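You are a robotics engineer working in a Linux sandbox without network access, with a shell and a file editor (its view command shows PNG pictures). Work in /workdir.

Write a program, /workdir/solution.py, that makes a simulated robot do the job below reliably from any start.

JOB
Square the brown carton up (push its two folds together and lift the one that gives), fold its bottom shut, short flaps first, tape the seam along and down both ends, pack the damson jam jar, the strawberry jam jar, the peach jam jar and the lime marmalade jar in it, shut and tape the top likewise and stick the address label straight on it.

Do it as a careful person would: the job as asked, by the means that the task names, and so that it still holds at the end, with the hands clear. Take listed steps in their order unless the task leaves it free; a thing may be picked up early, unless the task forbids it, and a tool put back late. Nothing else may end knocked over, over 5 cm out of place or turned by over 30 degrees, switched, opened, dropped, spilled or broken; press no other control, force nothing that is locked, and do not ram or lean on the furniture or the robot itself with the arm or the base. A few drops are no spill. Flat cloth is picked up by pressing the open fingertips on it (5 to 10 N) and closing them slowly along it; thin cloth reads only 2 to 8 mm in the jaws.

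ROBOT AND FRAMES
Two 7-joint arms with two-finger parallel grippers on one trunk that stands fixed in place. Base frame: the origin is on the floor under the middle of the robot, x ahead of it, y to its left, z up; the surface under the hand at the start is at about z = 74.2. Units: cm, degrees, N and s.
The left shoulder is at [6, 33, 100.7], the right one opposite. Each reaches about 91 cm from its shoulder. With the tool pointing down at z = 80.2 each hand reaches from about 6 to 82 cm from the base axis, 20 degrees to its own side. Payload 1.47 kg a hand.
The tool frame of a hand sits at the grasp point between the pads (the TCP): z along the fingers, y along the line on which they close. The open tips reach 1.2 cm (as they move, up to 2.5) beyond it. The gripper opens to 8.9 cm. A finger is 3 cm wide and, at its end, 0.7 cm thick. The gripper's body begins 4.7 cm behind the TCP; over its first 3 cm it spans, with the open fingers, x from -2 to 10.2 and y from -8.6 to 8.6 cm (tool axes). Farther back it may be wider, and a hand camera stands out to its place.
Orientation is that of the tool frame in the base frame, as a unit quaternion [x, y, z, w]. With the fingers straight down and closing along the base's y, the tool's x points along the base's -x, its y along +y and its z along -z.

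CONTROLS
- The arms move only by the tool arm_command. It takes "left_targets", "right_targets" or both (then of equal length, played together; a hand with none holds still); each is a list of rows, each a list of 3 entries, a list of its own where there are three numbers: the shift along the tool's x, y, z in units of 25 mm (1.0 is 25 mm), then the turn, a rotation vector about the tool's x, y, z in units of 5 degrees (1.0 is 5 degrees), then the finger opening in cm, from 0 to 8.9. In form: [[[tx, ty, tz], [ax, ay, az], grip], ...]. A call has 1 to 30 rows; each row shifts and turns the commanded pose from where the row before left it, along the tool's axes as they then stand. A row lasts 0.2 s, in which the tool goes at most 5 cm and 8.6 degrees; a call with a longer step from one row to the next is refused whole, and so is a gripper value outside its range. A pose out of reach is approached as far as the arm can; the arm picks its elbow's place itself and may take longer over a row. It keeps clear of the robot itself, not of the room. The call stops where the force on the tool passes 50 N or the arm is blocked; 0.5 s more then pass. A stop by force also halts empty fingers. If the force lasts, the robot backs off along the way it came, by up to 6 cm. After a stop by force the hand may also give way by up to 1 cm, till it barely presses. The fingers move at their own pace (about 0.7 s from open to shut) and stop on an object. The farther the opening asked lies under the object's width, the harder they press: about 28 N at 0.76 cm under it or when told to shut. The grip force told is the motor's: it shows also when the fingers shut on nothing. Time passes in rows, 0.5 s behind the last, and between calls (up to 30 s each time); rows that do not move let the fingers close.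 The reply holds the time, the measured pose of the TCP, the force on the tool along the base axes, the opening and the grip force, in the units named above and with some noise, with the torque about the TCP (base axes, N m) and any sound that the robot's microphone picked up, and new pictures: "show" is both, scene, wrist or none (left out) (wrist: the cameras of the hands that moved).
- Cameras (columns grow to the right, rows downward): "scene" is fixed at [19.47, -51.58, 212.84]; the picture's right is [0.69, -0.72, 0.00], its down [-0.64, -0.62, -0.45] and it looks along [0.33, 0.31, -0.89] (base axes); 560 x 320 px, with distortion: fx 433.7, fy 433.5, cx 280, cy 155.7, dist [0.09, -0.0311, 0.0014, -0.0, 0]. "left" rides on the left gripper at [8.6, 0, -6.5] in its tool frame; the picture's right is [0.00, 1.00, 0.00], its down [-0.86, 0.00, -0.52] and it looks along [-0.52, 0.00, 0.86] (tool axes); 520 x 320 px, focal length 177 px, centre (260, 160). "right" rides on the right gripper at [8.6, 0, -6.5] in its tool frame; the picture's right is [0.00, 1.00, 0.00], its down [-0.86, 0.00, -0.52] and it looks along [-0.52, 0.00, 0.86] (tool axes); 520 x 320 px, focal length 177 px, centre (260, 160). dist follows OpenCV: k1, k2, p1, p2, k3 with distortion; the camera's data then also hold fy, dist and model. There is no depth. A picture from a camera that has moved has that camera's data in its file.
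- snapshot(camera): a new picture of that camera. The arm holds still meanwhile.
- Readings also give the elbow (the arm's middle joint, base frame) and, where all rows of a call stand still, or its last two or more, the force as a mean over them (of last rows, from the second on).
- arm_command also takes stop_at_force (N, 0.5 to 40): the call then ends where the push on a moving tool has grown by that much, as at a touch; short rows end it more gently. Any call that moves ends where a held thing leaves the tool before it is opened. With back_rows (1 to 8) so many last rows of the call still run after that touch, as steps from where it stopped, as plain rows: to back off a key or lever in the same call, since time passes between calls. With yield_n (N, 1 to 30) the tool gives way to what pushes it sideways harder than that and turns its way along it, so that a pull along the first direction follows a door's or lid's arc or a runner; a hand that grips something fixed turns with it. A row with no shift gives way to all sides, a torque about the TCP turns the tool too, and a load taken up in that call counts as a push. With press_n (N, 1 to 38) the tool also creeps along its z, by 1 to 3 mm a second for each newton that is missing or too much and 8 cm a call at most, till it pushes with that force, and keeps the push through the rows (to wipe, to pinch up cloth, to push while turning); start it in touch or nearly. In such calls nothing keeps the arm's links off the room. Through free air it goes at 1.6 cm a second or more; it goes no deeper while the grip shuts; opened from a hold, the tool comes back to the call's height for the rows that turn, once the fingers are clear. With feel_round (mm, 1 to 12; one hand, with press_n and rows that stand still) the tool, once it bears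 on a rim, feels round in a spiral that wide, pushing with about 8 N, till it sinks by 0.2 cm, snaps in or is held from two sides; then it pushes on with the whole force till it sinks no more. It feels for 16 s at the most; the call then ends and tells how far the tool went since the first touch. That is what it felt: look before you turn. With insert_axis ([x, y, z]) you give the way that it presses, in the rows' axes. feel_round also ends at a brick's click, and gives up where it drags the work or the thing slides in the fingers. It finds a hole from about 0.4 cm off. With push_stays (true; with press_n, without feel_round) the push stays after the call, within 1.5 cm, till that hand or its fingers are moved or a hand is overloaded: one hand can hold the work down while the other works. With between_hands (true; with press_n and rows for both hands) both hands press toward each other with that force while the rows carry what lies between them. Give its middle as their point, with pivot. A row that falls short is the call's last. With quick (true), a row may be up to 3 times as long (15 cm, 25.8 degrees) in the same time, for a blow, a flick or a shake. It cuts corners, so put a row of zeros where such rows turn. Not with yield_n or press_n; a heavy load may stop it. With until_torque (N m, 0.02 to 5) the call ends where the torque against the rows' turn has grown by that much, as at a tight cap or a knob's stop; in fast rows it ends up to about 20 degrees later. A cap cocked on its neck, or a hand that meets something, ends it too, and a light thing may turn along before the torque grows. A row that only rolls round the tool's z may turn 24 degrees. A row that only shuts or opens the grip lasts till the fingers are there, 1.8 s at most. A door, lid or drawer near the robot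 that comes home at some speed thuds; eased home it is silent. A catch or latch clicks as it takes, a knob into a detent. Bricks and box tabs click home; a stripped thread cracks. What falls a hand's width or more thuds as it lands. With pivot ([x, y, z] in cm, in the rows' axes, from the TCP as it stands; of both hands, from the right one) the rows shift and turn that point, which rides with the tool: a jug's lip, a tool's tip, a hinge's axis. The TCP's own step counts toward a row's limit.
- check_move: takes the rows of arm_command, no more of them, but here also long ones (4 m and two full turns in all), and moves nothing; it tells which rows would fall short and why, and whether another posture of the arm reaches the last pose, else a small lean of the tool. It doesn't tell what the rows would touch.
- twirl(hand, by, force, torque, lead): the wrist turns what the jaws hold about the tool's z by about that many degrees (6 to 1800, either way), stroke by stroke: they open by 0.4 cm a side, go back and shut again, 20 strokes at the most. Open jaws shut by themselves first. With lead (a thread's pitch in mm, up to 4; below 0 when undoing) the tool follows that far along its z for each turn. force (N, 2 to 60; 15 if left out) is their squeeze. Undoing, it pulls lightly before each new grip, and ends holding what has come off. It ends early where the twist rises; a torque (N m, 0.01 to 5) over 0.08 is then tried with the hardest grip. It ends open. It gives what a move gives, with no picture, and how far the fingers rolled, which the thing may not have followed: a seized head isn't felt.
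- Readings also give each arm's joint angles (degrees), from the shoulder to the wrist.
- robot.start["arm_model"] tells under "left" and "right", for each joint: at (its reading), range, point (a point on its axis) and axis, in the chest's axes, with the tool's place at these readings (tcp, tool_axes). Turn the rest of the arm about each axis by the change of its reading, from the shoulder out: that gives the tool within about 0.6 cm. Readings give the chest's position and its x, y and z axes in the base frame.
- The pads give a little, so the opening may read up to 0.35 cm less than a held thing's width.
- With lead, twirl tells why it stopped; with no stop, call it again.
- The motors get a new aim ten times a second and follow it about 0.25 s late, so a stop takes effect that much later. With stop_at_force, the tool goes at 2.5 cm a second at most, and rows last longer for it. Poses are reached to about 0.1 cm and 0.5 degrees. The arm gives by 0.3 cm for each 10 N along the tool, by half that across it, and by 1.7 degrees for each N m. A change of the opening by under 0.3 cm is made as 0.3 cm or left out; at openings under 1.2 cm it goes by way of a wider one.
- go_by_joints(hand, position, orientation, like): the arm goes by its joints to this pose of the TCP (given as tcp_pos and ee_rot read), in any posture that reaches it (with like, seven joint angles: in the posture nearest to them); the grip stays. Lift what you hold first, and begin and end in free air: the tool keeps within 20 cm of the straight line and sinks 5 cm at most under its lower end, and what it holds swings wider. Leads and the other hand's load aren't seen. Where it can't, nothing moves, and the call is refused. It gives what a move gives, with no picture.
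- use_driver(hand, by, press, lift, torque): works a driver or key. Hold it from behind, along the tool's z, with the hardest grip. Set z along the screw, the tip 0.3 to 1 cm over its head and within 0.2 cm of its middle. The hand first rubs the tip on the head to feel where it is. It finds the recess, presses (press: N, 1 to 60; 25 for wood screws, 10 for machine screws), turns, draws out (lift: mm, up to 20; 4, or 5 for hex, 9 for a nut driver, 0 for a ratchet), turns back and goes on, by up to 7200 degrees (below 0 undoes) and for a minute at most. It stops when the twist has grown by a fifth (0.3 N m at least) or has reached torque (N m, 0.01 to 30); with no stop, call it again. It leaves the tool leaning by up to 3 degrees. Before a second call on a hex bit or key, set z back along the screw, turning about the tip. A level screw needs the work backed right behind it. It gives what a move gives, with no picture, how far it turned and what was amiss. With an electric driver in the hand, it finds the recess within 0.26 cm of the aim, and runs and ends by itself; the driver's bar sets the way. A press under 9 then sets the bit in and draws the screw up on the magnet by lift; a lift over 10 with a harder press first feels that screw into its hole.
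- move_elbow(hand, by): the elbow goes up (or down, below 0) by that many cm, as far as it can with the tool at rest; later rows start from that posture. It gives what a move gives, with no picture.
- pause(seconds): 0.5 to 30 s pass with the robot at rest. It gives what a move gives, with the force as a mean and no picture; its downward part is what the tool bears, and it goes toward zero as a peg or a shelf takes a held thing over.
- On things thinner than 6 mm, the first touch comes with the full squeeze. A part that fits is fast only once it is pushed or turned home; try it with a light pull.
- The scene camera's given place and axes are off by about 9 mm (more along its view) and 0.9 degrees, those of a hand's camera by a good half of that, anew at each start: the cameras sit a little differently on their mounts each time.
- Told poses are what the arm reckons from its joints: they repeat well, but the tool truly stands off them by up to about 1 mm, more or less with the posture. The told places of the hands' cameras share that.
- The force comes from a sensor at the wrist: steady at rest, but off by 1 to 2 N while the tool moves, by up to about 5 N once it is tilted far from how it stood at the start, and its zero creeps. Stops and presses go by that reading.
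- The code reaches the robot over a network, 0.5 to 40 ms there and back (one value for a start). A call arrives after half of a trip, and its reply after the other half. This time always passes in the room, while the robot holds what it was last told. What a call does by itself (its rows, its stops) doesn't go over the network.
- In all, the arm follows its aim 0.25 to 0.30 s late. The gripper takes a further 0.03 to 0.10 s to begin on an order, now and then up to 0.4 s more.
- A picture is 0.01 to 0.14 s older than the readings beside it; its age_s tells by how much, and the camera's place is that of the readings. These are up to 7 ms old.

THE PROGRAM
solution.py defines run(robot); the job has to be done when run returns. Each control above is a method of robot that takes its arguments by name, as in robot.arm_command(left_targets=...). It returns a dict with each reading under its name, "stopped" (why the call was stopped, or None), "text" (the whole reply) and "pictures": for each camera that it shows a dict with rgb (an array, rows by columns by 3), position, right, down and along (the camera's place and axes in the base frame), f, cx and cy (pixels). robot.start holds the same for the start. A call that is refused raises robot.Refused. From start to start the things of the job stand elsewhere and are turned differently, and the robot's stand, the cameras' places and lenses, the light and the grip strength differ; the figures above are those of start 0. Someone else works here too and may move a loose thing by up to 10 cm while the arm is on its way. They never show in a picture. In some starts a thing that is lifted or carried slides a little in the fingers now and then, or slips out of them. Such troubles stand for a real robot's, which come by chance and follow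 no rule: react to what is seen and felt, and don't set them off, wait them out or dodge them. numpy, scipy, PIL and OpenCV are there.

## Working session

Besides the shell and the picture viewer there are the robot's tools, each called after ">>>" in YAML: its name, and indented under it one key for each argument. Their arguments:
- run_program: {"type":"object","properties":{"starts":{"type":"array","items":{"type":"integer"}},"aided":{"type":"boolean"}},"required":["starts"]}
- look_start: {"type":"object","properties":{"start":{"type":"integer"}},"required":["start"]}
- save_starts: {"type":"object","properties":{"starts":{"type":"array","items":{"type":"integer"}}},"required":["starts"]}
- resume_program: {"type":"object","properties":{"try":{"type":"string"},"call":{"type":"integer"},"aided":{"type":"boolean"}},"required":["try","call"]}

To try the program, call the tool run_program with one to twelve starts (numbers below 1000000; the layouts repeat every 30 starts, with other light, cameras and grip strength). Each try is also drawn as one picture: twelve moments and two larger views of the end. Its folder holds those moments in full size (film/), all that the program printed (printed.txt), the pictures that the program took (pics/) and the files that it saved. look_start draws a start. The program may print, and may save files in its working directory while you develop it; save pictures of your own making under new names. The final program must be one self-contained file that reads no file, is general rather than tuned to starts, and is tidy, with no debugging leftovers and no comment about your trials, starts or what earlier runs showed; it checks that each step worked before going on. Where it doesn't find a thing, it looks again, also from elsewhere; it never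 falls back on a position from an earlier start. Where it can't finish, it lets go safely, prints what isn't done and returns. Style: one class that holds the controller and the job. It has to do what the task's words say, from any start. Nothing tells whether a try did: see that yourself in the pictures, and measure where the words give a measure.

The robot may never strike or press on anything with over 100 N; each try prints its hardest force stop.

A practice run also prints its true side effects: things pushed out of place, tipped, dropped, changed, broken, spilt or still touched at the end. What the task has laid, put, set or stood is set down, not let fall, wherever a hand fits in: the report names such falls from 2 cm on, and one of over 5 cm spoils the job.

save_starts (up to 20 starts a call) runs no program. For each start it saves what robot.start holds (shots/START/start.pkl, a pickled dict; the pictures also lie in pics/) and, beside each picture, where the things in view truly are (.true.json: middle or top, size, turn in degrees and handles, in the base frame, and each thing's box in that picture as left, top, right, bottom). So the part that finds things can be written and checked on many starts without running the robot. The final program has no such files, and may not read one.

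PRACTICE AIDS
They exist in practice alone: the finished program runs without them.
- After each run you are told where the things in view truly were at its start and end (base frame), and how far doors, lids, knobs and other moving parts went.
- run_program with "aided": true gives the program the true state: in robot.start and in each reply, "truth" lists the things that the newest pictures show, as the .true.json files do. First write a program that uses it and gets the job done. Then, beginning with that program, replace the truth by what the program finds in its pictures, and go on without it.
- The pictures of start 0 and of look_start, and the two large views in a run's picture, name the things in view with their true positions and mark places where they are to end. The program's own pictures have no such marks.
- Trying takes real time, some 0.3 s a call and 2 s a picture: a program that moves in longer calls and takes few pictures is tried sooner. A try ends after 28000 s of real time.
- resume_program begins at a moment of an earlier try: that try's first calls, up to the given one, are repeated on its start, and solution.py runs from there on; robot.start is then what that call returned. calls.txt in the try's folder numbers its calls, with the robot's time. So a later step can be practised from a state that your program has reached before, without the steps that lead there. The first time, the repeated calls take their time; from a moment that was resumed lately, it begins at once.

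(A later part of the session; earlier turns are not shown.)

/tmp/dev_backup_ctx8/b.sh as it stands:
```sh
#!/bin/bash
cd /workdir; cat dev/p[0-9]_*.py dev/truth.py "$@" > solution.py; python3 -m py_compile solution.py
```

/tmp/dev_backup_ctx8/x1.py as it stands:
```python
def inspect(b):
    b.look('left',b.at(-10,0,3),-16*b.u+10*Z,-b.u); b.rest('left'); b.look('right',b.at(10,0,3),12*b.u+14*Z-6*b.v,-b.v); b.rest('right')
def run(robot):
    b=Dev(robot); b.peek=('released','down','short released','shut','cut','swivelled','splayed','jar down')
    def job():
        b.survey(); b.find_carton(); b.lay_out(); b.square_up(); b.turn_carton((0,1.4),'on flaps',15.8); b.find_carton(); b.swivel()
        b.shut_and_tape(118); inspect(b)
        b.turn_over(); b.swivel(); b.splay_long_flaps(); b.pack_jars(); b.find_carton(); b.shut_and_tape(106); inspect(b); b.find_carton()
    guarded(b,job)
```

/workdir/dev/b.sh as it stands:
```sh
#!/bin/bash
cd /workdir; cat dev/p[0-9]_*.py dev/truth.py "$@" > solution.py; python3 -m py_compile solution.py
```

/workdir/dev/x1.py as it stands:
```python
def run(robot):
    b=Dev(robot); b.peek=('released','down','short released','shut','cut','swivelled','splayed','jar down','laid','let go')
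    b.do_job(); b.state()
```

```bash
cd /workdir && cat dev/p0_head.py dev/p0_shapes.py dev/p1_motion.py
```

```text
"""Square up a flat carton, tape its bottom, pack four jars, tape its top and stick the label on.

Units are cm, degrees and N in the robot's base frame. A pose is (TCP position, tool axes, finger opening).
The carton's frame: u runs along its length from its left end to its right end, v across it away from the
robot; s, t and h are distances along u, v and upward from the middle of its walls.
"""
import functools
import itertools
import re

import cv2
import numpy as np
from scipy.ndimage import binary_fill_holes
from scipy.optimize import least_squares
from scipy.spatial.transform import Rotation

X, Y, Z = np.eye(3)
HANDS = ('left', 'right')
SIDE = {'left': 1, 'right': -1}

# The robot.
SHOULDER = {'left': np.array([6, 33, 100.7]), 'right': np.array([6, -33, 100.7])}
CAMERA_PLACE, CAMERA_TILT = np.array([8.6, 0, -6.5]), -31
WRIST_LENGTH = 24.7
ARM_GIVE, WRIST_GIVE = 0.05, 2.8e-4  # cm for each N, and radians for each N cm
DOWN = np.diag([1.0, -1.0, -1.0])  # fingers down, camera on the far side
REST = {'left': np.array([38.0, 36, 112]), 'right': np.array([46.0, -36, 114])}
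ELBOW_UP = [0, -10, 0, 110, 0, 80, 0]
ELBOW_OUT = [-70, 35, 65, 115, 30, 55, -40]
WRIST_ROLLED = [0, 0, 0, 102, 32, 30, 96]
ELBOW_WIDE = {'left': [-30, 70, 75, 120, 0, -40, -65], 'right': [-75, 65, 70, 130, 0, -5, -75]}

# The carton. Heights are from the middle of its walls.
HALF_LENGTH, HALF_WIDTH, FLAP, CARD = 10.0, 7.0, 7.0, 0.38
SHORT_HINGE, LONG_HINGE, LID = 4.2, 4.58, 4.96
FLAT_HALF_LENGTH = 17.2
ROLL = -70  # how far from upright the hands are rolled when they begin a quarter turn of the carton
MAT_TOP = 74.2
MIDDLE_HEIGHT = {'flat': 0.55, 'lying': 7.38, 'on flaps': 11.58, 'upright': 4.96}

# The tape gun, from the middle of its outline: along it toward the roller, and across it toward the roll.
GUN_GRIP, GUN_ROLLER, GUN_ROLL = np.array([-5.2, -1.74, 0.25]), np.array([14.1, -5.0, 0]), np.array([4.1, 0.95, 0])
GUN_HEIGHT, GUN_LEAN, GUN_SAG, ROLLER_RADIUS, EDGE_RADIUS = 76.9, 42, 46.5, 1.2, 1.55
ROLLER_AT_WALL = HALF_LENGTH + CARD + ROLLER_RADIUS

JARS = ('damson jam jar', 'strawberry jam jar', 'peach jam jar', 'lime marmalade jar')
JAR_RADIUS, JAR_HEIGHT, JAR_GRIP_HEIGHT, TABLE_TOP = 2.5, 6.2, 4.7, 74.0
JAR_SLOTS = ((-3.9, 2.9, 22), (3.9, 2.9, 22), (-3.9, -2.9, 0), (3.9, -2.9, 0))  # s, t, and the hand's tilt

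# The label: how far its stripe is from its near end, how deep it is gripped, and by what angle it droops from the fingers.
LABEL_HALF_SIZE, LABEL_HEIGHT, LABEL_STRIPE, LABEL_GRIP, LABEL_DROOP = np.array([5.7, 4.6, 0]), 81.5, 4.5, 1.5, 6
MAT_HALF_SIZE = np.array([16, 22, 0])

GOOD_FIT = 0.88

# Ranges of hue, each with a range of saturation and a least brightness.
COLOURS = {'card': [(17, 50, 0.24, 1, 0.1), (28, 68, 0.12, 1, 0.93)], 'mat': [(122, 190, 0.2, 1, 0.12)],
           'red': [(-15, 15, 0.45, 1, 0.12)], 'grey': [(0, 360, 0, 0.24, 0.12)],
           'damson jam jar': [(255, 335, 0.33, 1, 0.12)], 'strawberry jam jar': [(-15, 13, 0.45, 1, 0.12)],
           'peach jam jar': [(14, 27, 0.42, 1, 0.3), (27, 42, 0.6, 1, 0.45)],
           'lime marmalade jar': [(58, 120, 0.33, 1, 0.12)]}


def sin(degrees):
    return np.sin(np.radians(degrees))


def cos(degrees):
    return np.cos(np.radians(degrees))


def unit(vector):
    return np.asarray(vector, float) / np.linalg.norm(vector)


def heading(degrees):
    return np.array([cos(degrees), sin(degrees), 0.0])


def bearing(vector):
    return np.degrees(np.arctan2(vector[1], vector[0]))


def turned(axis, degrees):
    return cv2.Rodrigues(unit(axis) * np.radians(degrees))[0]


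def turn_vector(matrix):
    return np.degrees(cv2.Rodrigues(matrix)[0].ravel())


def tool_axes(fingers, camera):
    """Tool axes with the fingers along one direction and the camera's side toward another."""
    z = unit(fingers)
    x = unit(camera - z * (camera @ z))
    return np.column_stack([x, np.cross(z, x), z])


def leaning(toward, tilt, camera):
    """Tool axes with the fingers down and the wrist leaning toward a level direction."""
    return tool_axes(-sin(tilt) * unit(toward) - cos(tilt) * Z, camera)


def finger_reach(opening):
    """How far the fingertips stand beyond the TCP."""
    return 1.2 + 1.3 * np.sqrt(max(0.0, 1 - (opening / 8.9) ** 2.2))


def by_tips(tips, axes, opening=0.0):
    return tips - finger_reach(opening) * axes[:, 2], axes, opening


def moved(pose, shift):
    return (pose[0] + shift, *pose[1:])


def swing_and_twist(hand, axes):
    """Tool axes as a swing of the fingers from straight down and a twist about them, within the wrist's range."""
    across = np.cross(-Z, axes[:, 2])
    size = np.linalg.norm(across)
    swing = across / size * np.arctan2(size, -axes[2, 2]) if size > 1e-9 else np.zeros(3)
    rest = DOWN @ cv2.Rodrigues(swing)[0].T @ axes
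    twist = bearing(rest[:, 0])
    return swing, twist + 360 * SIDE[hand] * (twist * SIDE[hand] < -172)


def reach_left_over(hand, pose):
    """How much farther the arm could stretch at this pose."""
    arm = pose[0] - WRIST_LENGTH * pose[1][:, 2] - SHOULDER[hand]
    along = unit(arm) @ pose[1][:, 2]
    return np.sqrt(64.9 ** 2 - (7.6 * along) ** 2) + 7.6 * np.sqrt(1 - along ** 2) - np.linalg.norm(arm)



# A solid is a set of points that stands for its convex hull, and a shape is a list of solids.

def block(middle, half, axes=np.eye(3)):
    return middle + (np.array(list(itertools.product((-1, 1), repeat=3))) * half) @ axes.T


def drum(middle, radius, half_height):
    return np.array([middle + radius * heading(a) + z * Z for a in range(0, 360, 10) for z in (-half_height, half_height)])


def placed(shape, place, axes):
    return [place + solid @ axes.T for solid in shape]


def carton_shape(stance, skew, leans):
    """The carton about its middle, with its end walls `skew` out of square.

    `leans` tells, for its bottom and its top, how far the short flaps, the near and the far long flap lean in.
    """
    if stance == 'flat':
        return [block(-0.1 * Z, [FLAT_HALF_LENGTH, LONG_HINGE + FLAP, 0.45])]
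    shape = []
    for out, apart, half, hinge, which in ((X, HALF_LENGTH, HALF_WIDTH, SHORT_HINGE, 0), (-X, HALF_LENGTH, HALF_WIDTH, SHORT_HINGE, 0),
                                           (-Y, HALF_WIDTH, HALF_LENGTH, LONG_HINGE, 1), (Y, HALF_WIDTH, HALF_LENGTH, LONG_HINGE, 2)):
        along = np.cross(Z, out)
        shape.append(block((apart + CARD / 2) * out, [half + CARD, CARD / 2, LONG_HINGE], np.column_stack([along, out, Z])))
        for end, lean in zip((-Z, Z), leans[:, which]):
            flap, face = cos(lean) * end - sin(lean) * out, sin(lean) * end + cos(lean) * out
            shape.append(block(apart * out + hinge * end + FLAP / 2 * flap + CARD / 2 * face, [half, CARD / 2, FLAP / 2],
                               np.column_stack([along, face, flap])))
    turn = turned(X, {'upright': 0, 'lying': 90, 'on flaps': 180}[stance])
    return placed(shape, np.zeros(3), turn @ np.column_stack([X, sin(skew) * X + cos(skew) * Y, Z]))


def gun_shape():
    """The red parts of the tape gun: the core of its roll and its handle."""
    return [drum(GUN_ROLL + 2.6 * Z, 3.7, 0.05), block([-9.2, GUN_GRIP[1], GUN_GRIP[2]], [6.1, 1.05, 1.4])]


def hand_shape(opening):
    """The two fingers, their links, and then the rest of the hand."""
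    return ([block([0, side * (opening / 2 + 0.8), finger_reach(opening) - 3], [1.9, 1.3, 3.5]) for side in (-1, 1)]
            + [block([0, side * (opening / 4 + 4), -4.5], [2.2, 2.6, 2.2]) for side in (-1, 1)]
            + [block([0, 0, -16], [5, 6, 11.5]), block([8, 0, -7.5], [3, 5, 2.5])])


def hand_outline(opening):
    """Points on the outside of a hand and its wrist."""
    tip, links = finger_reach(opening), 5 + 3.6 * opening / 8.9
    parts = [((-1.5, 1.5), (opening / 2 + 0.7,), (tip,)), ((-1.5, 1.5), (opening / 2 + 1.2,), (tip - 3,)),
             ((-1.8, 1.8), (links,), (-4.3, -6)), ((-2.3, 2.3), (0, 2.6, 5.2), (-4.7,)), ((-6,), (2,), (-9, -12)),
             ((-3.8, 0, 3.8), (0, 4), (-9, -12, -15)), ((7, 10.2), (0, 2.3, 4.5), (-5.5, -9)),
             ((-4.8, 0, 4.8), (0, 4.5), (-18, -21, -24, -27))]
    return np.array([(x, side * y, z) for part in parts for x, y, z in itertools.product(*part) for side in (-1, 1)])


def project(view, points):
    local = (points - view['place']) @ view['axes']
    return view['centre'] + view['f'] * local[..., :2] / np.maximum(local[..., 2:], 0.5)


def rays(view, pixels):
    return np.insert((pixels - view['centre']) / view['f'], 2, 1, axis=-1) @ view['axes'].T


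def on_level(view, pixels, height):
    """Where the rays through some pixels meet a level plane."""
    along = rays(view, pixels)
    return view['place'] + along * (height - view['place'][2]) / np.minimum(along[..., 2:], -1e-3)


def drawn(view, shape):
    """How much of each pixel a shape covers."""
    rows, columns = view['hsv'].shape[:2]
    canvas = np.zeros((2 * rows, 2 * columns), np.uint8)
    for solid in shape:
        if ((solid - view['place']) @ view['axes'][:, 2]).max() > 1:
            cv2.fillConvexPoly(canvas, cv2.convexHull(np.int32(32 * project(view, solid) - 8)), 255, shift=4)
    return cv2.resize(canvas, (columns, rows), interpolation=cv2.INTER_AREA).astype(np.float32) / 255


def coloured(view, colour):
    hue, saturation, value = cv2.split(view['hsv'])
    return np.any([((hue - first) % 360 < last - first) & (palest <= saturation) & (saturation <= deepest) & (value > least)
                   for first, last, palest, deepest, least in COLOURS[colour]], axis=0)


def grown(mask, pixels):
    return cv2.dilate(mask.astype(np.uint8), np.ones((2 * pixels + 1,) * 2, np.uint8)) > 0


def patches(mask, least):
    """The pixels of each connected patch of a mask, the largest first."""
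    _, labels, stats, _ = cv2.connectedComponentsWithStats(grown(~grown(~mask, 1), 1).astype(np.uint8))
    order = [index for index in 1 + np.argsort(-stats[1:, 4]) if stats[index, 4] >= least]
    return [np.argwhere(labels == index)[:, ::-1] + 0.5 for index in order]


def corrected(view, error):
    """A view with its camera shifted along, and turned about, its own axes."""
    return {**view, 'place': view['place'] + view['axes'] @ error[:3],
            'axes': view['axes'] @ cv2.Rodrigues(np.radians(error[3:]))[0]}


def mount_errors(views):
    """How the hands' cameras must sit on their mounts for the rays to the same spots in different views to meet."""
    def gaps(one, other, pixels, other_pixels):
        base = unit(other['place'] - one['place'])
        a, b = (along / np.linalg.norm(along, axis=1, keepdims=True) for along in (rays(one, pixels), rays(other, other_pixels)))
        across_a, across_b = np.cross(base, a), np.cross(base, b)
        return one['f'] * (across_a * b).sum(1) / np.sqrt((across_a ** 2 + across_b ** 2).sum(1))

    def misfit(errors):
        true = [corrected(view, errors[:6] if view['hand'] == 'left' else errors[6:]) for view in views]
        return np.concatenate([gaps(true[i], true[j], a, b) for i, j, a, b in pairs] + [0.5 * errors])

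    finder, pairs = cv2.SIFT_create(contrastThreshold=0.01, enable_precise_upscale=True), []
    spots = [finder.detectAndCompute(np.uint8(255 * view['rgb'].mean(2)), np.uint8(view['clear'])) for view in views]
    for i, j in itertools.combinations(range(len(views)), 2):
        alike = [spots[i][0][best.queryIdx].pt + spots[j][0][best.trainIdx].pt
                 for best, second in cv2.BFMatcher().knnMatch(spots[i][1], spots[j][1], k=2)
                 if best.distance < 0.75 * second.distance]
        if len(alike) >= 8 and np.linalg.norm(views[i]['place'] - views[j]['place']) > 5:
            a, b = np.hsplit(np.array(alike) + 0.5, 2)
            near = abs(gaps(views[i], views[j], a, b)) < 8
            pairs.append((i, j, a[near], b[near]))
    errors = np.zeros(12)
    for scale in (2, 0.3):
        errors = least_squares(misfit, errors, loss='cauchy', f_scale=scale).x
    return {'left': errors[:6], 'right': errors[6:]}


def fit(targets, model, guess, spread, blurs=(12, 5, 2)):
    """The values with which a model's outlines lie best on what pictures show, and how well they agree (0 to 1).

    A target is (pixels that show the thing, pixels that count); the model gives a drawing for each target.
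    `spread` says how far the values may be from the guess, in cm or degrees.
    """
    def misfit(values, blur):
        parts = [cv2.resize((drawing - seen) * counts, None, fx=1.5 / blur, fy=1.5 / blur, interpolation=cv2.INTER_AREA)
                 for drawing, (seen, counts) in zip(model(values), targets)]
        parts = [cv2.GaussianBlur(part, (0, 0), 1.5).ravel() for part in parts]
        return np.r_[np.concatenate(parts) * np.sqrt(blur), (values - guess) / spread]

    best = np.array(guess, float)
    for blur in blurs:
        steps = np.eye(len(best)) * 0.2 * np.sqrt(blur)
        for _ in range(6):
            slopes = np.column_stack([(misfit(best + step, blur) - misfit(best - step, blur)) / (2 * step.max())
                                      for step in steps])
            change = np.linalg.lstsq(slopes, -misfit(best, blur), rcond=None)[0]
            best += change
            if np.abs(change).max() < 0.02 * blur:
                break
    both = either = 0
    for drawing, (seen, counts) in zip(model(best), targets):
        inside = drawing > 0.5
        near = grown(inside, 1 + int(0.1 * np.sqrt(inside.sum()))) & counts
        both += (inside & seen & counts).sum()
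        either += max(((inside | seen) & near).sum(), 0.4 * inside.sum(), 30)
    return best, both / either



class Trouble(Exception):
    """A step did not work."""


class Refusal(Trouble):
    """The robot refused a call."""


class Slipped(Trouble):
    """What a hand carried has left it."""


class CartonPacker:
    def __init__(self, robot):
        self.robot = robot
        self.reading = dict(robot.start)
        self.arms = robot.start.get('arm_model')
        self.aim = {hand: (*self.pose(hand), 0.0 if self.reading[hand + '_finger_force'] > 10
                           else min(8.9, self.opening(hand))) for hand in HANDS}
        self.camera_error = {hand: np.zeros(6) for hand in HANDS}
        self.white = {hand: np.ones(3, np.float32) for hand in HANDS}
        self.held = self.mat = self.label = self.gun = self.gun_home = self.roller = self.gun_axes = None
        self.middle, self.u, self.v, self.skew, self.leans = np.zeros(3), -Y, X, 0, np.zeros((2, 3))
        self.stance, self.possible_stances = 'flat', set()
        self.label_in_hand = self.label_laid = False
        self.jars, self.packed, self.sounds = {}, {}, ''

    # ---------------------------------------------------------------- readings and motion

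    def call(self, control, **arguments):
        try:
            reply = getattr(self.robot, control)(**arguments)
        except self.robot.Refused as refusal:
            raise Refusal(f'the robot refused a move ({refusal})') from None
        self.reading.update(reply)
        self.sounds += reply.get('heard') or ''
        return reply

    def pose(self, hand):
        return (np.array(self.reading[hand + '_tcp_pos'], float),
                Rotation.from_quat(self.reading[hand + '_ee_rot']).as_matrix())

    def opening(self, hand):
        return self.reading[hand + '_gripper_width']

    def force(self, hand):
        return np.array(self.reading[hand + '_contact_force'], float)

    def tips(self, hand):
        position, axes = self.pose(hand)
        return position + finger_reach(min(8.9, self.opening(hand))) * axes[:, 2]

    def path(self, ways, step, turn, rows, on):
        """The poses, row by row, that take each hand through its waypoints."""
        paths = {hand: [self.aim[hand] if on else (*self.pose(hand), self.aim[hand][2])] for hand in ways}
        for index in range(max(map(len, ways.values()))):
            legs, count = {}, rows
            for hand, way in ways.items():
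                start, given = paths[hand][-1], (*way[min(index, len(way) - 1)], None, None)
                end = [old if new is None else new for old, new in zip(start, given)]
                (swing0, twist0), (swing1, twist1) = (swing_and_twist(hand, pose[1]) for pose in (start, end))
                degrees = np.degrees(np.linalg.norm(swing1 - swing0)) + abs(twist1 - twist0)
                if degrees < 40:
                    degrees = 1.05 * np.linalg.norm(turn_vector(start[1].T @ end[1]))
                count = max(count, int(np.ceil(max(np.linalg.norm(end[0] - start[0]) / step, degrees / turn))))
                legs[hand] = np.r_[start[0], swing0, twist0], np.r_[end[0], swing1, twist1], end[2]
            for hand, (first, last, opening) in legs.items():
                for row in np.linspace(first, last, count + 1)[1:]:
                    paths[hand].append((row[:3], cv2.Rodrigues(row[3:6])[0] @ DOWN @ turned(Z, row[6]), opening))
        return paths

    @staticmethod
    def rows_of(path):
        return [[(axes.T @ (end - start) / 2.5).tolist(), (turn_vector(axes.T @ end_axes) / 5).tolist(), float(opening)]
                for (start, axes, _), (end, end_axes, opening) in zip(path, path[1:])]

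    def move(self, left=None, right=None, step=4.5, turn=8.4, rows=1, hold=0, on=False, **options):
        """Take the hands through poses; a part left out or None stays. Tells whether they got there untouched.

        The way starts from the measured pose, or with `on` from the last aim, which keeps a push as it is.
        """
        ways = {hand: way if isinstance(way, list) else [way]
                for hand, way in zip(HANDS, (left, right)) if way is not None}
        paths = {hand: path + path[-1:] * hold for hand, path in self.path(ways, step, turn, rows, on).items()}
        while min(map(len, paths.values())) > 1:
            parts = {hand: path[:31] for hand, path in paths.items()}
            reply = self.call('arm_command', **{hand + '_targets': self.rows_of(part) for hand, part in parts.items()},
                              **options)
            stop, short = reply['stopped'] or '', 'out of reach' in reply['text']
            self.aim.update({hand: part[-1] for hand, part in parts.items()})
            for hand in HANDS if stop else parts if short or 'press_n' in options else ():
                self.aim[hand] = (*self.pose(hand), self.aim[hand][2])
            self.check_hold()
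            self.need(not short, 'a hand could not reach its place')
            if 'left the tool' in stop:
                row = int(re.search(r'row (\d+)', stop).group(1))
                paths = self.path({hand: path[row:] for hand, path in paths.items()}, step, turn, 1, False)
            elif stop:
                self.need('stop_at_force' in options, 'a hand met something in its way')
                return False
            else:
                paths = {hand: path[30:] for hand, path in paths.items()}
        return True

    def shift(self, hand, by, **options):
        start = self.aim[hand] if options.get('on') else self.pose(hand)
        return self.move(**{hand: (start[0] + by,)}, **options)

    def grip(self, hand, opening):
        self.move(**{hand: (None, None, opening)}, on=True)
        return self.opening(hand)

    def bear(self, hand, push, free, travel=2.0):
        """Feel ahead till the hand pushes with a force and nothing sideways, by the reading `free` of no touch."""
        start, size = self.aim[hand][0], np.linalg.norm(push)
        for _ in range(14):
            felt, fingers = free - self.force(hand), self.aim[hand][1][:, 2]
            missing = push - felt
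            if np.linalg.norm(missing) < max(1.0, 0.15 * size):
                return True
            if np.linalg.norm(self.pose(hand)[0] - start) > travel:
                break
            step = 0.06 * missing - 0.035 * fingers * (fingers @ missing)
            if felt @ push < size:
                step = 0.4 * push / size
            self.shift(hand, step / max(1, np.linalg.norm(step) / 0.7), step=0.5, hold=1, on=True)
        return felt @ push > 0.6 * size ** 2

    def posed(self, hand, angles):
        """The pose that a hand has at some joint angles."""
        model = self.arms[hand]
        position, axes = np.array(model['tcp']), np.array(model['tool_axes']).T
        for angle, at, point, axis in reversed(list(zip(angles, model['at'], model['point'], model['axis']))):
            turn = turned(axis, angle - at)
            position, axes = point + turn @ (position - point), turn @ axes
        return position + self.reading['chest position'], axes

    def go(self, hand, pose, like, splits=2):
        """Take a hand through free air to a pose, in the arm's posture that is nearest to some joint angles.

        Where the robot finds no way there, the arm goes half of the way to these angles first.
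        """
        try:
            reply = self.call('go_by_joints', hand=hand, position=pose[0].tolist(), like=[float(angle) for angle in like],
                              orientation=Rotation.from_matrix(pose[1]).as_quat().tolist())
        except Refusal:
            if not splits:
                raise
            half = np.add(self.reading[hand + '_joint angles'], like) / 2
            position, axes = self.posed(hand, half)
            position[2] = max(position[2], min(self.pose(hand)[0][2], pose[0][2]))
            self.go(hand, (position, axes), half, splits - 1)
            return self.go(hand, pose, like, splits - 1)
        self.aim[hand] = (*self.pose(hand), self.aim[hand][2])
        self.check_hold()
        self.need(not reply['stopped'], 'a hand met something in its way')

    def carries(self, hand):
        return self.held[1] if self.held and self.held[0] == hand else None

    def check_hold(self):
        """Notice when the fingers have shut on nothing, although they should carry a thing."""
        if self.held and self.opening(self.held[0]) < 1:
            name, self.held = self.held[1], None
            raise Slipped(f'the {name} slipped out of the fingers')

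    def rest(self, hand):
        self.go(hand, (REST[hand], DOWN), ELBOW_UP)

    def need(self, condition, trouble):
        if not condition:
            raise Trouble(trouble)

    def mark(self, tag, *values):
        pass
```

```bash
cd /workdir && dev/b.sh dev/x1.py && cat dev/p2_vision.py
```

```text
    # ---------------------------------------------------------------- seeing

    def view(self, hand, picture=None):
        """A hand camera's picture with its true place, and with the pixels that no hand or arm hides."""
        picture = picture or self.call('snapshot', camera=hand)['pictures'][hand]
        rgb = cv2.GaussianBlur(picture['rgb'].astype(np.float32) / 255, (0, 0), 0.7)
        view = corrected({'hand': hand, 'rgb': rgb, 'hsv': cv2.cvtColor(rgb * self.white[hand], cv2.COLOR_RGB2HSV), 'f': picture['f'],
                          'place': np.array(picture['position']), 'centre': np.array([picture['cx'], picture['cy']]),
                          'axes': np.column_stack([picture[axis] for axis in ('right', 'down', 'along')])},
                         self.camera_error[hand])
        other = HANDS[hand == 'left']
        position, axes = self.pose(other)
        forearm = np.vstack([block(joint, 6) for joint in (position - WRIST_LENGTH * axes[:, 2],
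                                                           np.array(self.reading[other + '_elbow']))])
        hidden = (placed(hand_shape(min(8.9, self.opening(hand)))[:4], *self.pose(hand))
                  + placed(hand_shape(min(8.9, self.opening(other))), position, axes) + [forearm])
        if self.carries(hand) in JARS:
            hidden += placed([drum(1.5 * Z, 3.2, 4)], *self.pose(hand))
        return {**view, 'clear': drawn(view, hidden) == 0}

    @staticmethod
    def camera_at(hand, target, offset, down=-X):
        """The pose of an open hand whose camera sees a target well clear of the fingers, from as near an offset as it can."""
        place = target + offset
        while True:
            axes = tool_axes(target - place, down) @ turned(Y, 15 + CAMERA_TILT) @ turned(Z, 180)
            pose = place - axes @ CAMERA_PLACE, axes, 8.9
            spare = reach_left_over(hand, pose)
            if 2.5 < spare < 42:
                return pose
            place = place + unit(SHOULDER[hand] + 10 * Z - place) * (1 if spare < 20 else -1)

    def look(self, hand, target, offset, down=-X):
        self.move(**{hand: self.camera_at(hand, target, offset, down)[:2 if self.carries(hand) else 3]})
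        return self.view(hand)

    def survey(self):
        """Look over the table from several places: find the mat and the jars, and calibrate the hands' cameras."""
        views = [self.view(hand, self.robot.start['pictures'][hand]) for hand in HANDS]
        for hand in HANDS:
            self.rest(hand)
        for target in ([62, -22, MAT_TOP], [55, -40, MAT_TOP], [55, 0, MAT_TOP]):
            views.append(self.look('right', np.array(target), [-3, 0, 48]))
            self.mat = self.fit_mat(views[-1])
            if self.mat is not None:
                break
        self.need(self.mat is not None, 'the packing mat is not to be seen')
        overview, targets = len(views) - 1, {'left': self.mat + 33 * Y, 'right': self.mat - 17 * Y}
        for offset, twist in (((-5, 4, 29), 60), ((-24, 5, 27), -5), ((-7, 0, 40), -10)):
            for hand, target in targets.items():
                self.go(hand, self.camera_at(hand, target, np.multiply(offset, [1, SIDE[hand], 1]),
                                             -heading(SIDE[hand] * twist)), ELBOW_UP)
            views += [self.view(hand) for hand in HANDS]
        views = self.calibrated(views)
        self.mat = self.fit_mat(views[overview])
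        self.mark('mat', self.mat)
        self.set_carton(self.mat, -Y, 'flat')
        self.gun = self.fit_gun(views[-1])
        for view in views[-4::2]:
            self.note_jars(view)
            self.label = self.fit_label(view, LABEL_HEIGHT) or self.label
        self.rest('left')

    def calibrated(self, views):
        """Set the cameras' errors and tints from the first views, and give these views as they truly are."""
        self.camera_error = mount_errors(views)
        self.mark('calibrated', *self.camera_error.values())
        for view in views[-2:]:
            table = view['clear'] & (drawn(view, [block(self.mat, [16, 45, 0])]) > 0) & coloured(view, 'grey')
            tint = np.median(view['rgb'][table & (view['hsv'][..., 2] < 0.95)], axis=0)
            self.white[view['hand']] = tint.mean() / tint
        return [{**corrected(view, self.camera_error[view['hand']]),
                 'hsv': cv2.cvtColor(view['rgb'] * self.white[view['hand']], cv2.COLOR_RGB2HSV)} for view in views]

    @staticmethod
    def fit_mat(view):
        """The middle of the green mat; or None."""
        green = [on_level(view, patch, MAT_TOP) for patch in patches(coloured(view, 'mat'), 300)]
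        if not green or len(green[0]) < 1000:
            return None
        points = np.vstack([part for part in green if np.linalg.norm(part.mean(0) - green[0].mean(0)) < 45])
        covered = grown(coloured(view, 'card') | coloured(view, 'red'), 2)
        values, _ = fit([(coloured(view, 'mat'), view['clear'] & ~covered)],
                        lambda values: [drawn(view, [block(np.r_[values, MAT_TOP], MAT_HALF_SIZE)])],
                        np.percentile(points[:, :2], [0.5, 99.5], axis=0).mean(0), [5, 5])
        return np.r_[values, MAT_TOP]

    def on_table(self, point):
        return abs(point[0] - self.mat[0]) < 19 and -45 < point[1] - self.mat[1] < 56

    def near_mat(self, point):
        return abs(point[0] - self.mat[0]) < 18 and abs(point[1] - self.mat[1]) < 28

    def fit_carton(self, view, stance):
        """How well the carton, standing so, fits a picture, and then its middle, direction, skew and splay."""
        def outline(values):
            shape = carton_shape(stance, values[3], np.array([self.leans[0], [self.leans[1, 0], *values[4:]]]))
            return [drawn(view, placed(shape, np.r_[values[:2], height], turned(Z, values[2])))]

        height, bottom_shut = MAT_TOP + MIDDLE_HEIGHT[stance], self.leans[0].min() > 30
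        card = grown(~grown(~coloured(view, 'card'), 1), 1)
        card = ~grown(~grown(card, 3), 3)
        counts = view['clear'] & (card | ~binary_fill_holes(card))
        if self.gun:
            counts = counts & (drawn(view, placed([drum(GUN_ROLL, 6, 3)], self.gun[0], turned(Z, self.gun[1]))) == 0)
        splay = self.leans[1, 1:]
        guesses = [np.r_[self.middle[:2], bearing(self.u), 0, splay]]
        for patch in patches(card & counts, 1500)[:3]:
            points = on_level(view, patch, height + (0 if stance == 'flat' else LID))
            place, size, angle = cv2.minAreaRect(points[:, :2].astype(np.float32))
            turn = (angle + 90 * (size[1] > size[0]) - bearing(self.u) + 90) % 180 - 90
            if self.near_mat(place):
                guesses += [np.r_[place, bearing(self.u) + more, 0, splay] for more in (turn, 0)]
        spread = np.r_[9, 9, 30, 0.3 if bottom_shut or stance == 'lying' else 10, 0.1 + np.maximum(0, -splay / 3)]
        best = 0, stance, None
        for guess in guesses:
            values, agreement = fit([(card, counts)], outline, guess, spread)
            self.mark('carton fit', stance, values, agreement)
            if agreement > best[0] and self.near_mat(values):
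                best = agreement, stance, values
            if best[0] > GOOD_FIT:
                break
        return best

    def find_carton(self, beside_left=False):
        """Look where the carton is, and in which of the stances that it may have. Gives the view."""
        for aside in (0, 0, 8 * Z - 6 * X, 8 * Z - 10 * Y):
            offset = {'flat': -2 * X + 32 * Z, 'lying': -17 * X + 27 * Z, 'on flaps': -3 * X + 35 * Z,
                      'upright': -1 * X + 41 * Z}[self.stance]
            offset, down = (8 * self.u - 4 * self.v + 28 * Z, -self.v) if beside_left else (offset, -X)
            view = self.look('right', self.middle, offset + aside, down)
            agreement, stance, values = max((self.fit_carton(view, stance) for stance in self.possible_stances),
                                            key=lambda one: one[0])
            if agreement > GOOD_FIT:
                before = self.middle
                self.set_carton(values, heading(values[2]), stance)
                if np.linalg.norm(self.middle - before) < 6:
                    self.skew, self.possible_stances = values[3], {stance}
                    return view
        self.need(False, 'the carton is not to be seen as it should stand')

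    def fit_gun(self, view):
        """The middle and the direction of the tape gun where it lies; or None."""
        def outline(values):
            return [drawn(view, placed(gun_shape(), np.r_[values[:2], GUN_HEIGHT], turned(Z, values[2])))]

        red = coloured(view, 'red')
        parts = [on_level(view, patch, GUN_HEIGHT + 2).mean(0) for patch in patches(red & view['clear'], 150)[:5]]
        found = []
        for core, handle in itertools.permutations(parts, 2):
            if 8 < np.linalg.norm(core - handle) < 16 and self.on_table(core):
                yaw = bearing(core - handle) - 11
                guess = np.r_[(core - turned(Z, yaw) @ GUN_ROLL)[:2], yaw]
                found.append(fit([(red, view['clear'])], outline, guess, [3, 3, 20], (5, 2)))
        values, agreement = max(found, key=lambda one: one[1], default=(None, 0))
        self.mark('gun fit', values, agreement)
        return (np.r_[values[:2], GUN_HEIGHT], values[2]) if agreement > 0.7 else None

    def find_gun(self):
        place = self.gun[0] if self.gun else self.mat - 32 * Y
        for offset in ([-6, 0, 32], [-6, 0, 32], [-10, 0, 45], [-10, 15, 45], [-10, -15, 45]):
            found = self.fit_gun(self.look('right', place, offset))
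            if found and np.linalg.norm(found[0] - place) < 6:
                self.gun = found
                return
            place = found[0] if found else place
        self.need(False, 'the tape gun is not to be seen')

    def find_gun_in_hand(self):
        """Look how the gun hangs between the fingers, and so where its roller is. Tells whether it is well held."""
        view, (position, axes) = self.view('right'), self.pose('right')

        def in_hand(sag, along, deeper):
            turn = turned(Y, -sag) @ DOWN
            return turn @ ([along, 0, deeper] - GUN_GRIP), turn

        def outline(values):
            return [drawn(view, placed(placed(gun_shape()[:1], *in_hand(*values)), position, axes))]

        counts = view['clear'] & ~grown(drawn(view, placed(placed(gun_shape()[1:], *in_hand(GUN_SAG, 0, 0)), position, axes)) > 0, 8)
        values, agreement = fit([(coloured(view, 'red'), counts)], outline, [GUN_SAG, 0, 0], [10, 2, 0.3])
        self.mark('gun in hand', values, agreement)
        place, turn = in_hand(*values)
        self.gun_axes, self.roller = turn @ DOWN, place + turn @ GUN_ROLLER
        return agreement > 0.8 and abs(values[0] - GUN_SAG) < 10 and abs(values[1]) < 2.5

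    def fit_jar(self, view, name, foot=TABLE_TOP):
        """The middle of a jar that stands upright; or None."""
        def outline(values):
            return [drawn(view, [drum(np.r_[values, foot + JAR_HEIGHT / 2], JAR_RADIUS - 0.1, JAR_HEIGHT / 2)])]

        seen, found = coloured(view, name), []
        for patch in patches(seen & view['clear'], 60)[:6]:
            guess = on_level(view, patch, foot + 0.7 * JAR_HEIGHT).mean(0)
            if not self.on_table(guess) or (foot == TABLE_TOP and guess[1] < self.mat[1] + 8):
                continue
            lid = drawn(view, [drum(np.r_[guess[:2], foot + JAR_HEIGHT], JAR_RADIUS + 0.6, 0)]) > 0
            paper = (outline(guess[:2])[0] > 0) & ~lid & ~seen
            found.append(fit([(seen, view['clear'] & ~paper)], outline, guess[:2], [2, 2], (5, 2)))
        values, agreement = max(found, key=lambda one: one[1], default=(None, 0))
        self.mark('fit ' + name, values, agreement)
        return np.r_[values, foot + JAR_HEIGHT / 2] if agreement > 0.6 else None

    def note_jars(self, view):
        for name in JARS:
            place = None if name in self.packed else self.fit_jar(view, name)
            if place is not None:
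                self.jars[name] = place

    def look_into_carton(self):
        """Find the open carton, and note where in it (s, t) the jars are."""
        view, lids = self.find_carton(), JAR_HEIGHT - SHORT_HINGE
        inside = drawn(view, [block(self.at(0, 0, lids), [HALF_LENGTH, HALF_WIDTH, 0], turned(Z, bearing(self.u)))]) > 0.5
        self.packed = {}
        for name in JARS:
            for patch in patches(coloured(view, name) & inside & view['clear'], 90)[:1]:
                self.packed[name] = [self.u, self.v] @ (on_level(view, patch, self.middle[2] + lids).mean(0) - self.middle)
                self.jars.pop(name, None)
        self.mark('packed', *self.packed.values(), 0)

    @staticmethod
    def stripes(view, height):
        """The middle and the crosswise direction of each red patch on a level that could be the label's stripe."""
        found = []
        for patch in patches(grown(coloured(view, 'red'), 2), 80)[:8]:
            points = on_level(view, patch, height)[:, :2]
            variances, directions = np.linalg.eigh(np.cov(points.T))
            width, length = np.sqrt(12 * np.abs(variances))
            if 5 < length < 11 and width < 3.5:
                found.append(np.r_[points.mean(0), (bearing(directions[:, 0]) + 90) % 180 - 90])
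        return found

    def fit_label(self, view, height):
        """The middle and the direction of the label, lying level; or None."""
        def outline(values):
            return [drawn(view, [block(np.r_[values[:2], height], LABEL_HALF_SIZE, turned(Z, values[2]))])]

        found, value = [], view['hsv'][..., 2]
        for guess in filter(self.on_table, self.stripes(view, height)):
            paper = coloured(view, 'grey') & (value > 0.62 * np.percentile(value[outline(guess)[0] > 0], 80))
            printed = drawn(view, [block(np.r_[guess[:2], height], LABEL_HALF_SIZE - [1.2, 0.8, 0], turned(Z, guess[2]))])
            found.append(fit([(paper | (printed > 0), view['clear'])], outline, guess, [1.5, 1.5, 6], (3, 1.5)))
        values, agreement = max(found, key=lambda one: one[1], default=(None, 0))
        self.mark('label fit', values, agreement)
        return (np.r_[values[:2], height], values[2]) if agreement > 0.7 else None

    def shows_tape(self, view, stations):
        """Whether the carton's colour is much deeper at each of these places (s, h) on the seam than beside it."""
        def depth(s, t, h):
            column, row = project(view, self.at(s, t, h))
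            return cv2.getRectSubPix(view['hsv'][..., 1], (3, 3), (column, row)).mean()

        more = [min(depth(s, t, h) for t in (-0.5, 0.5)) - min(depth(s, t, h) for t in (-5.2, 5.2)) for s, h in stations]
        self.mark('tape', np.array(more))
        return min(more) > 0.08
```

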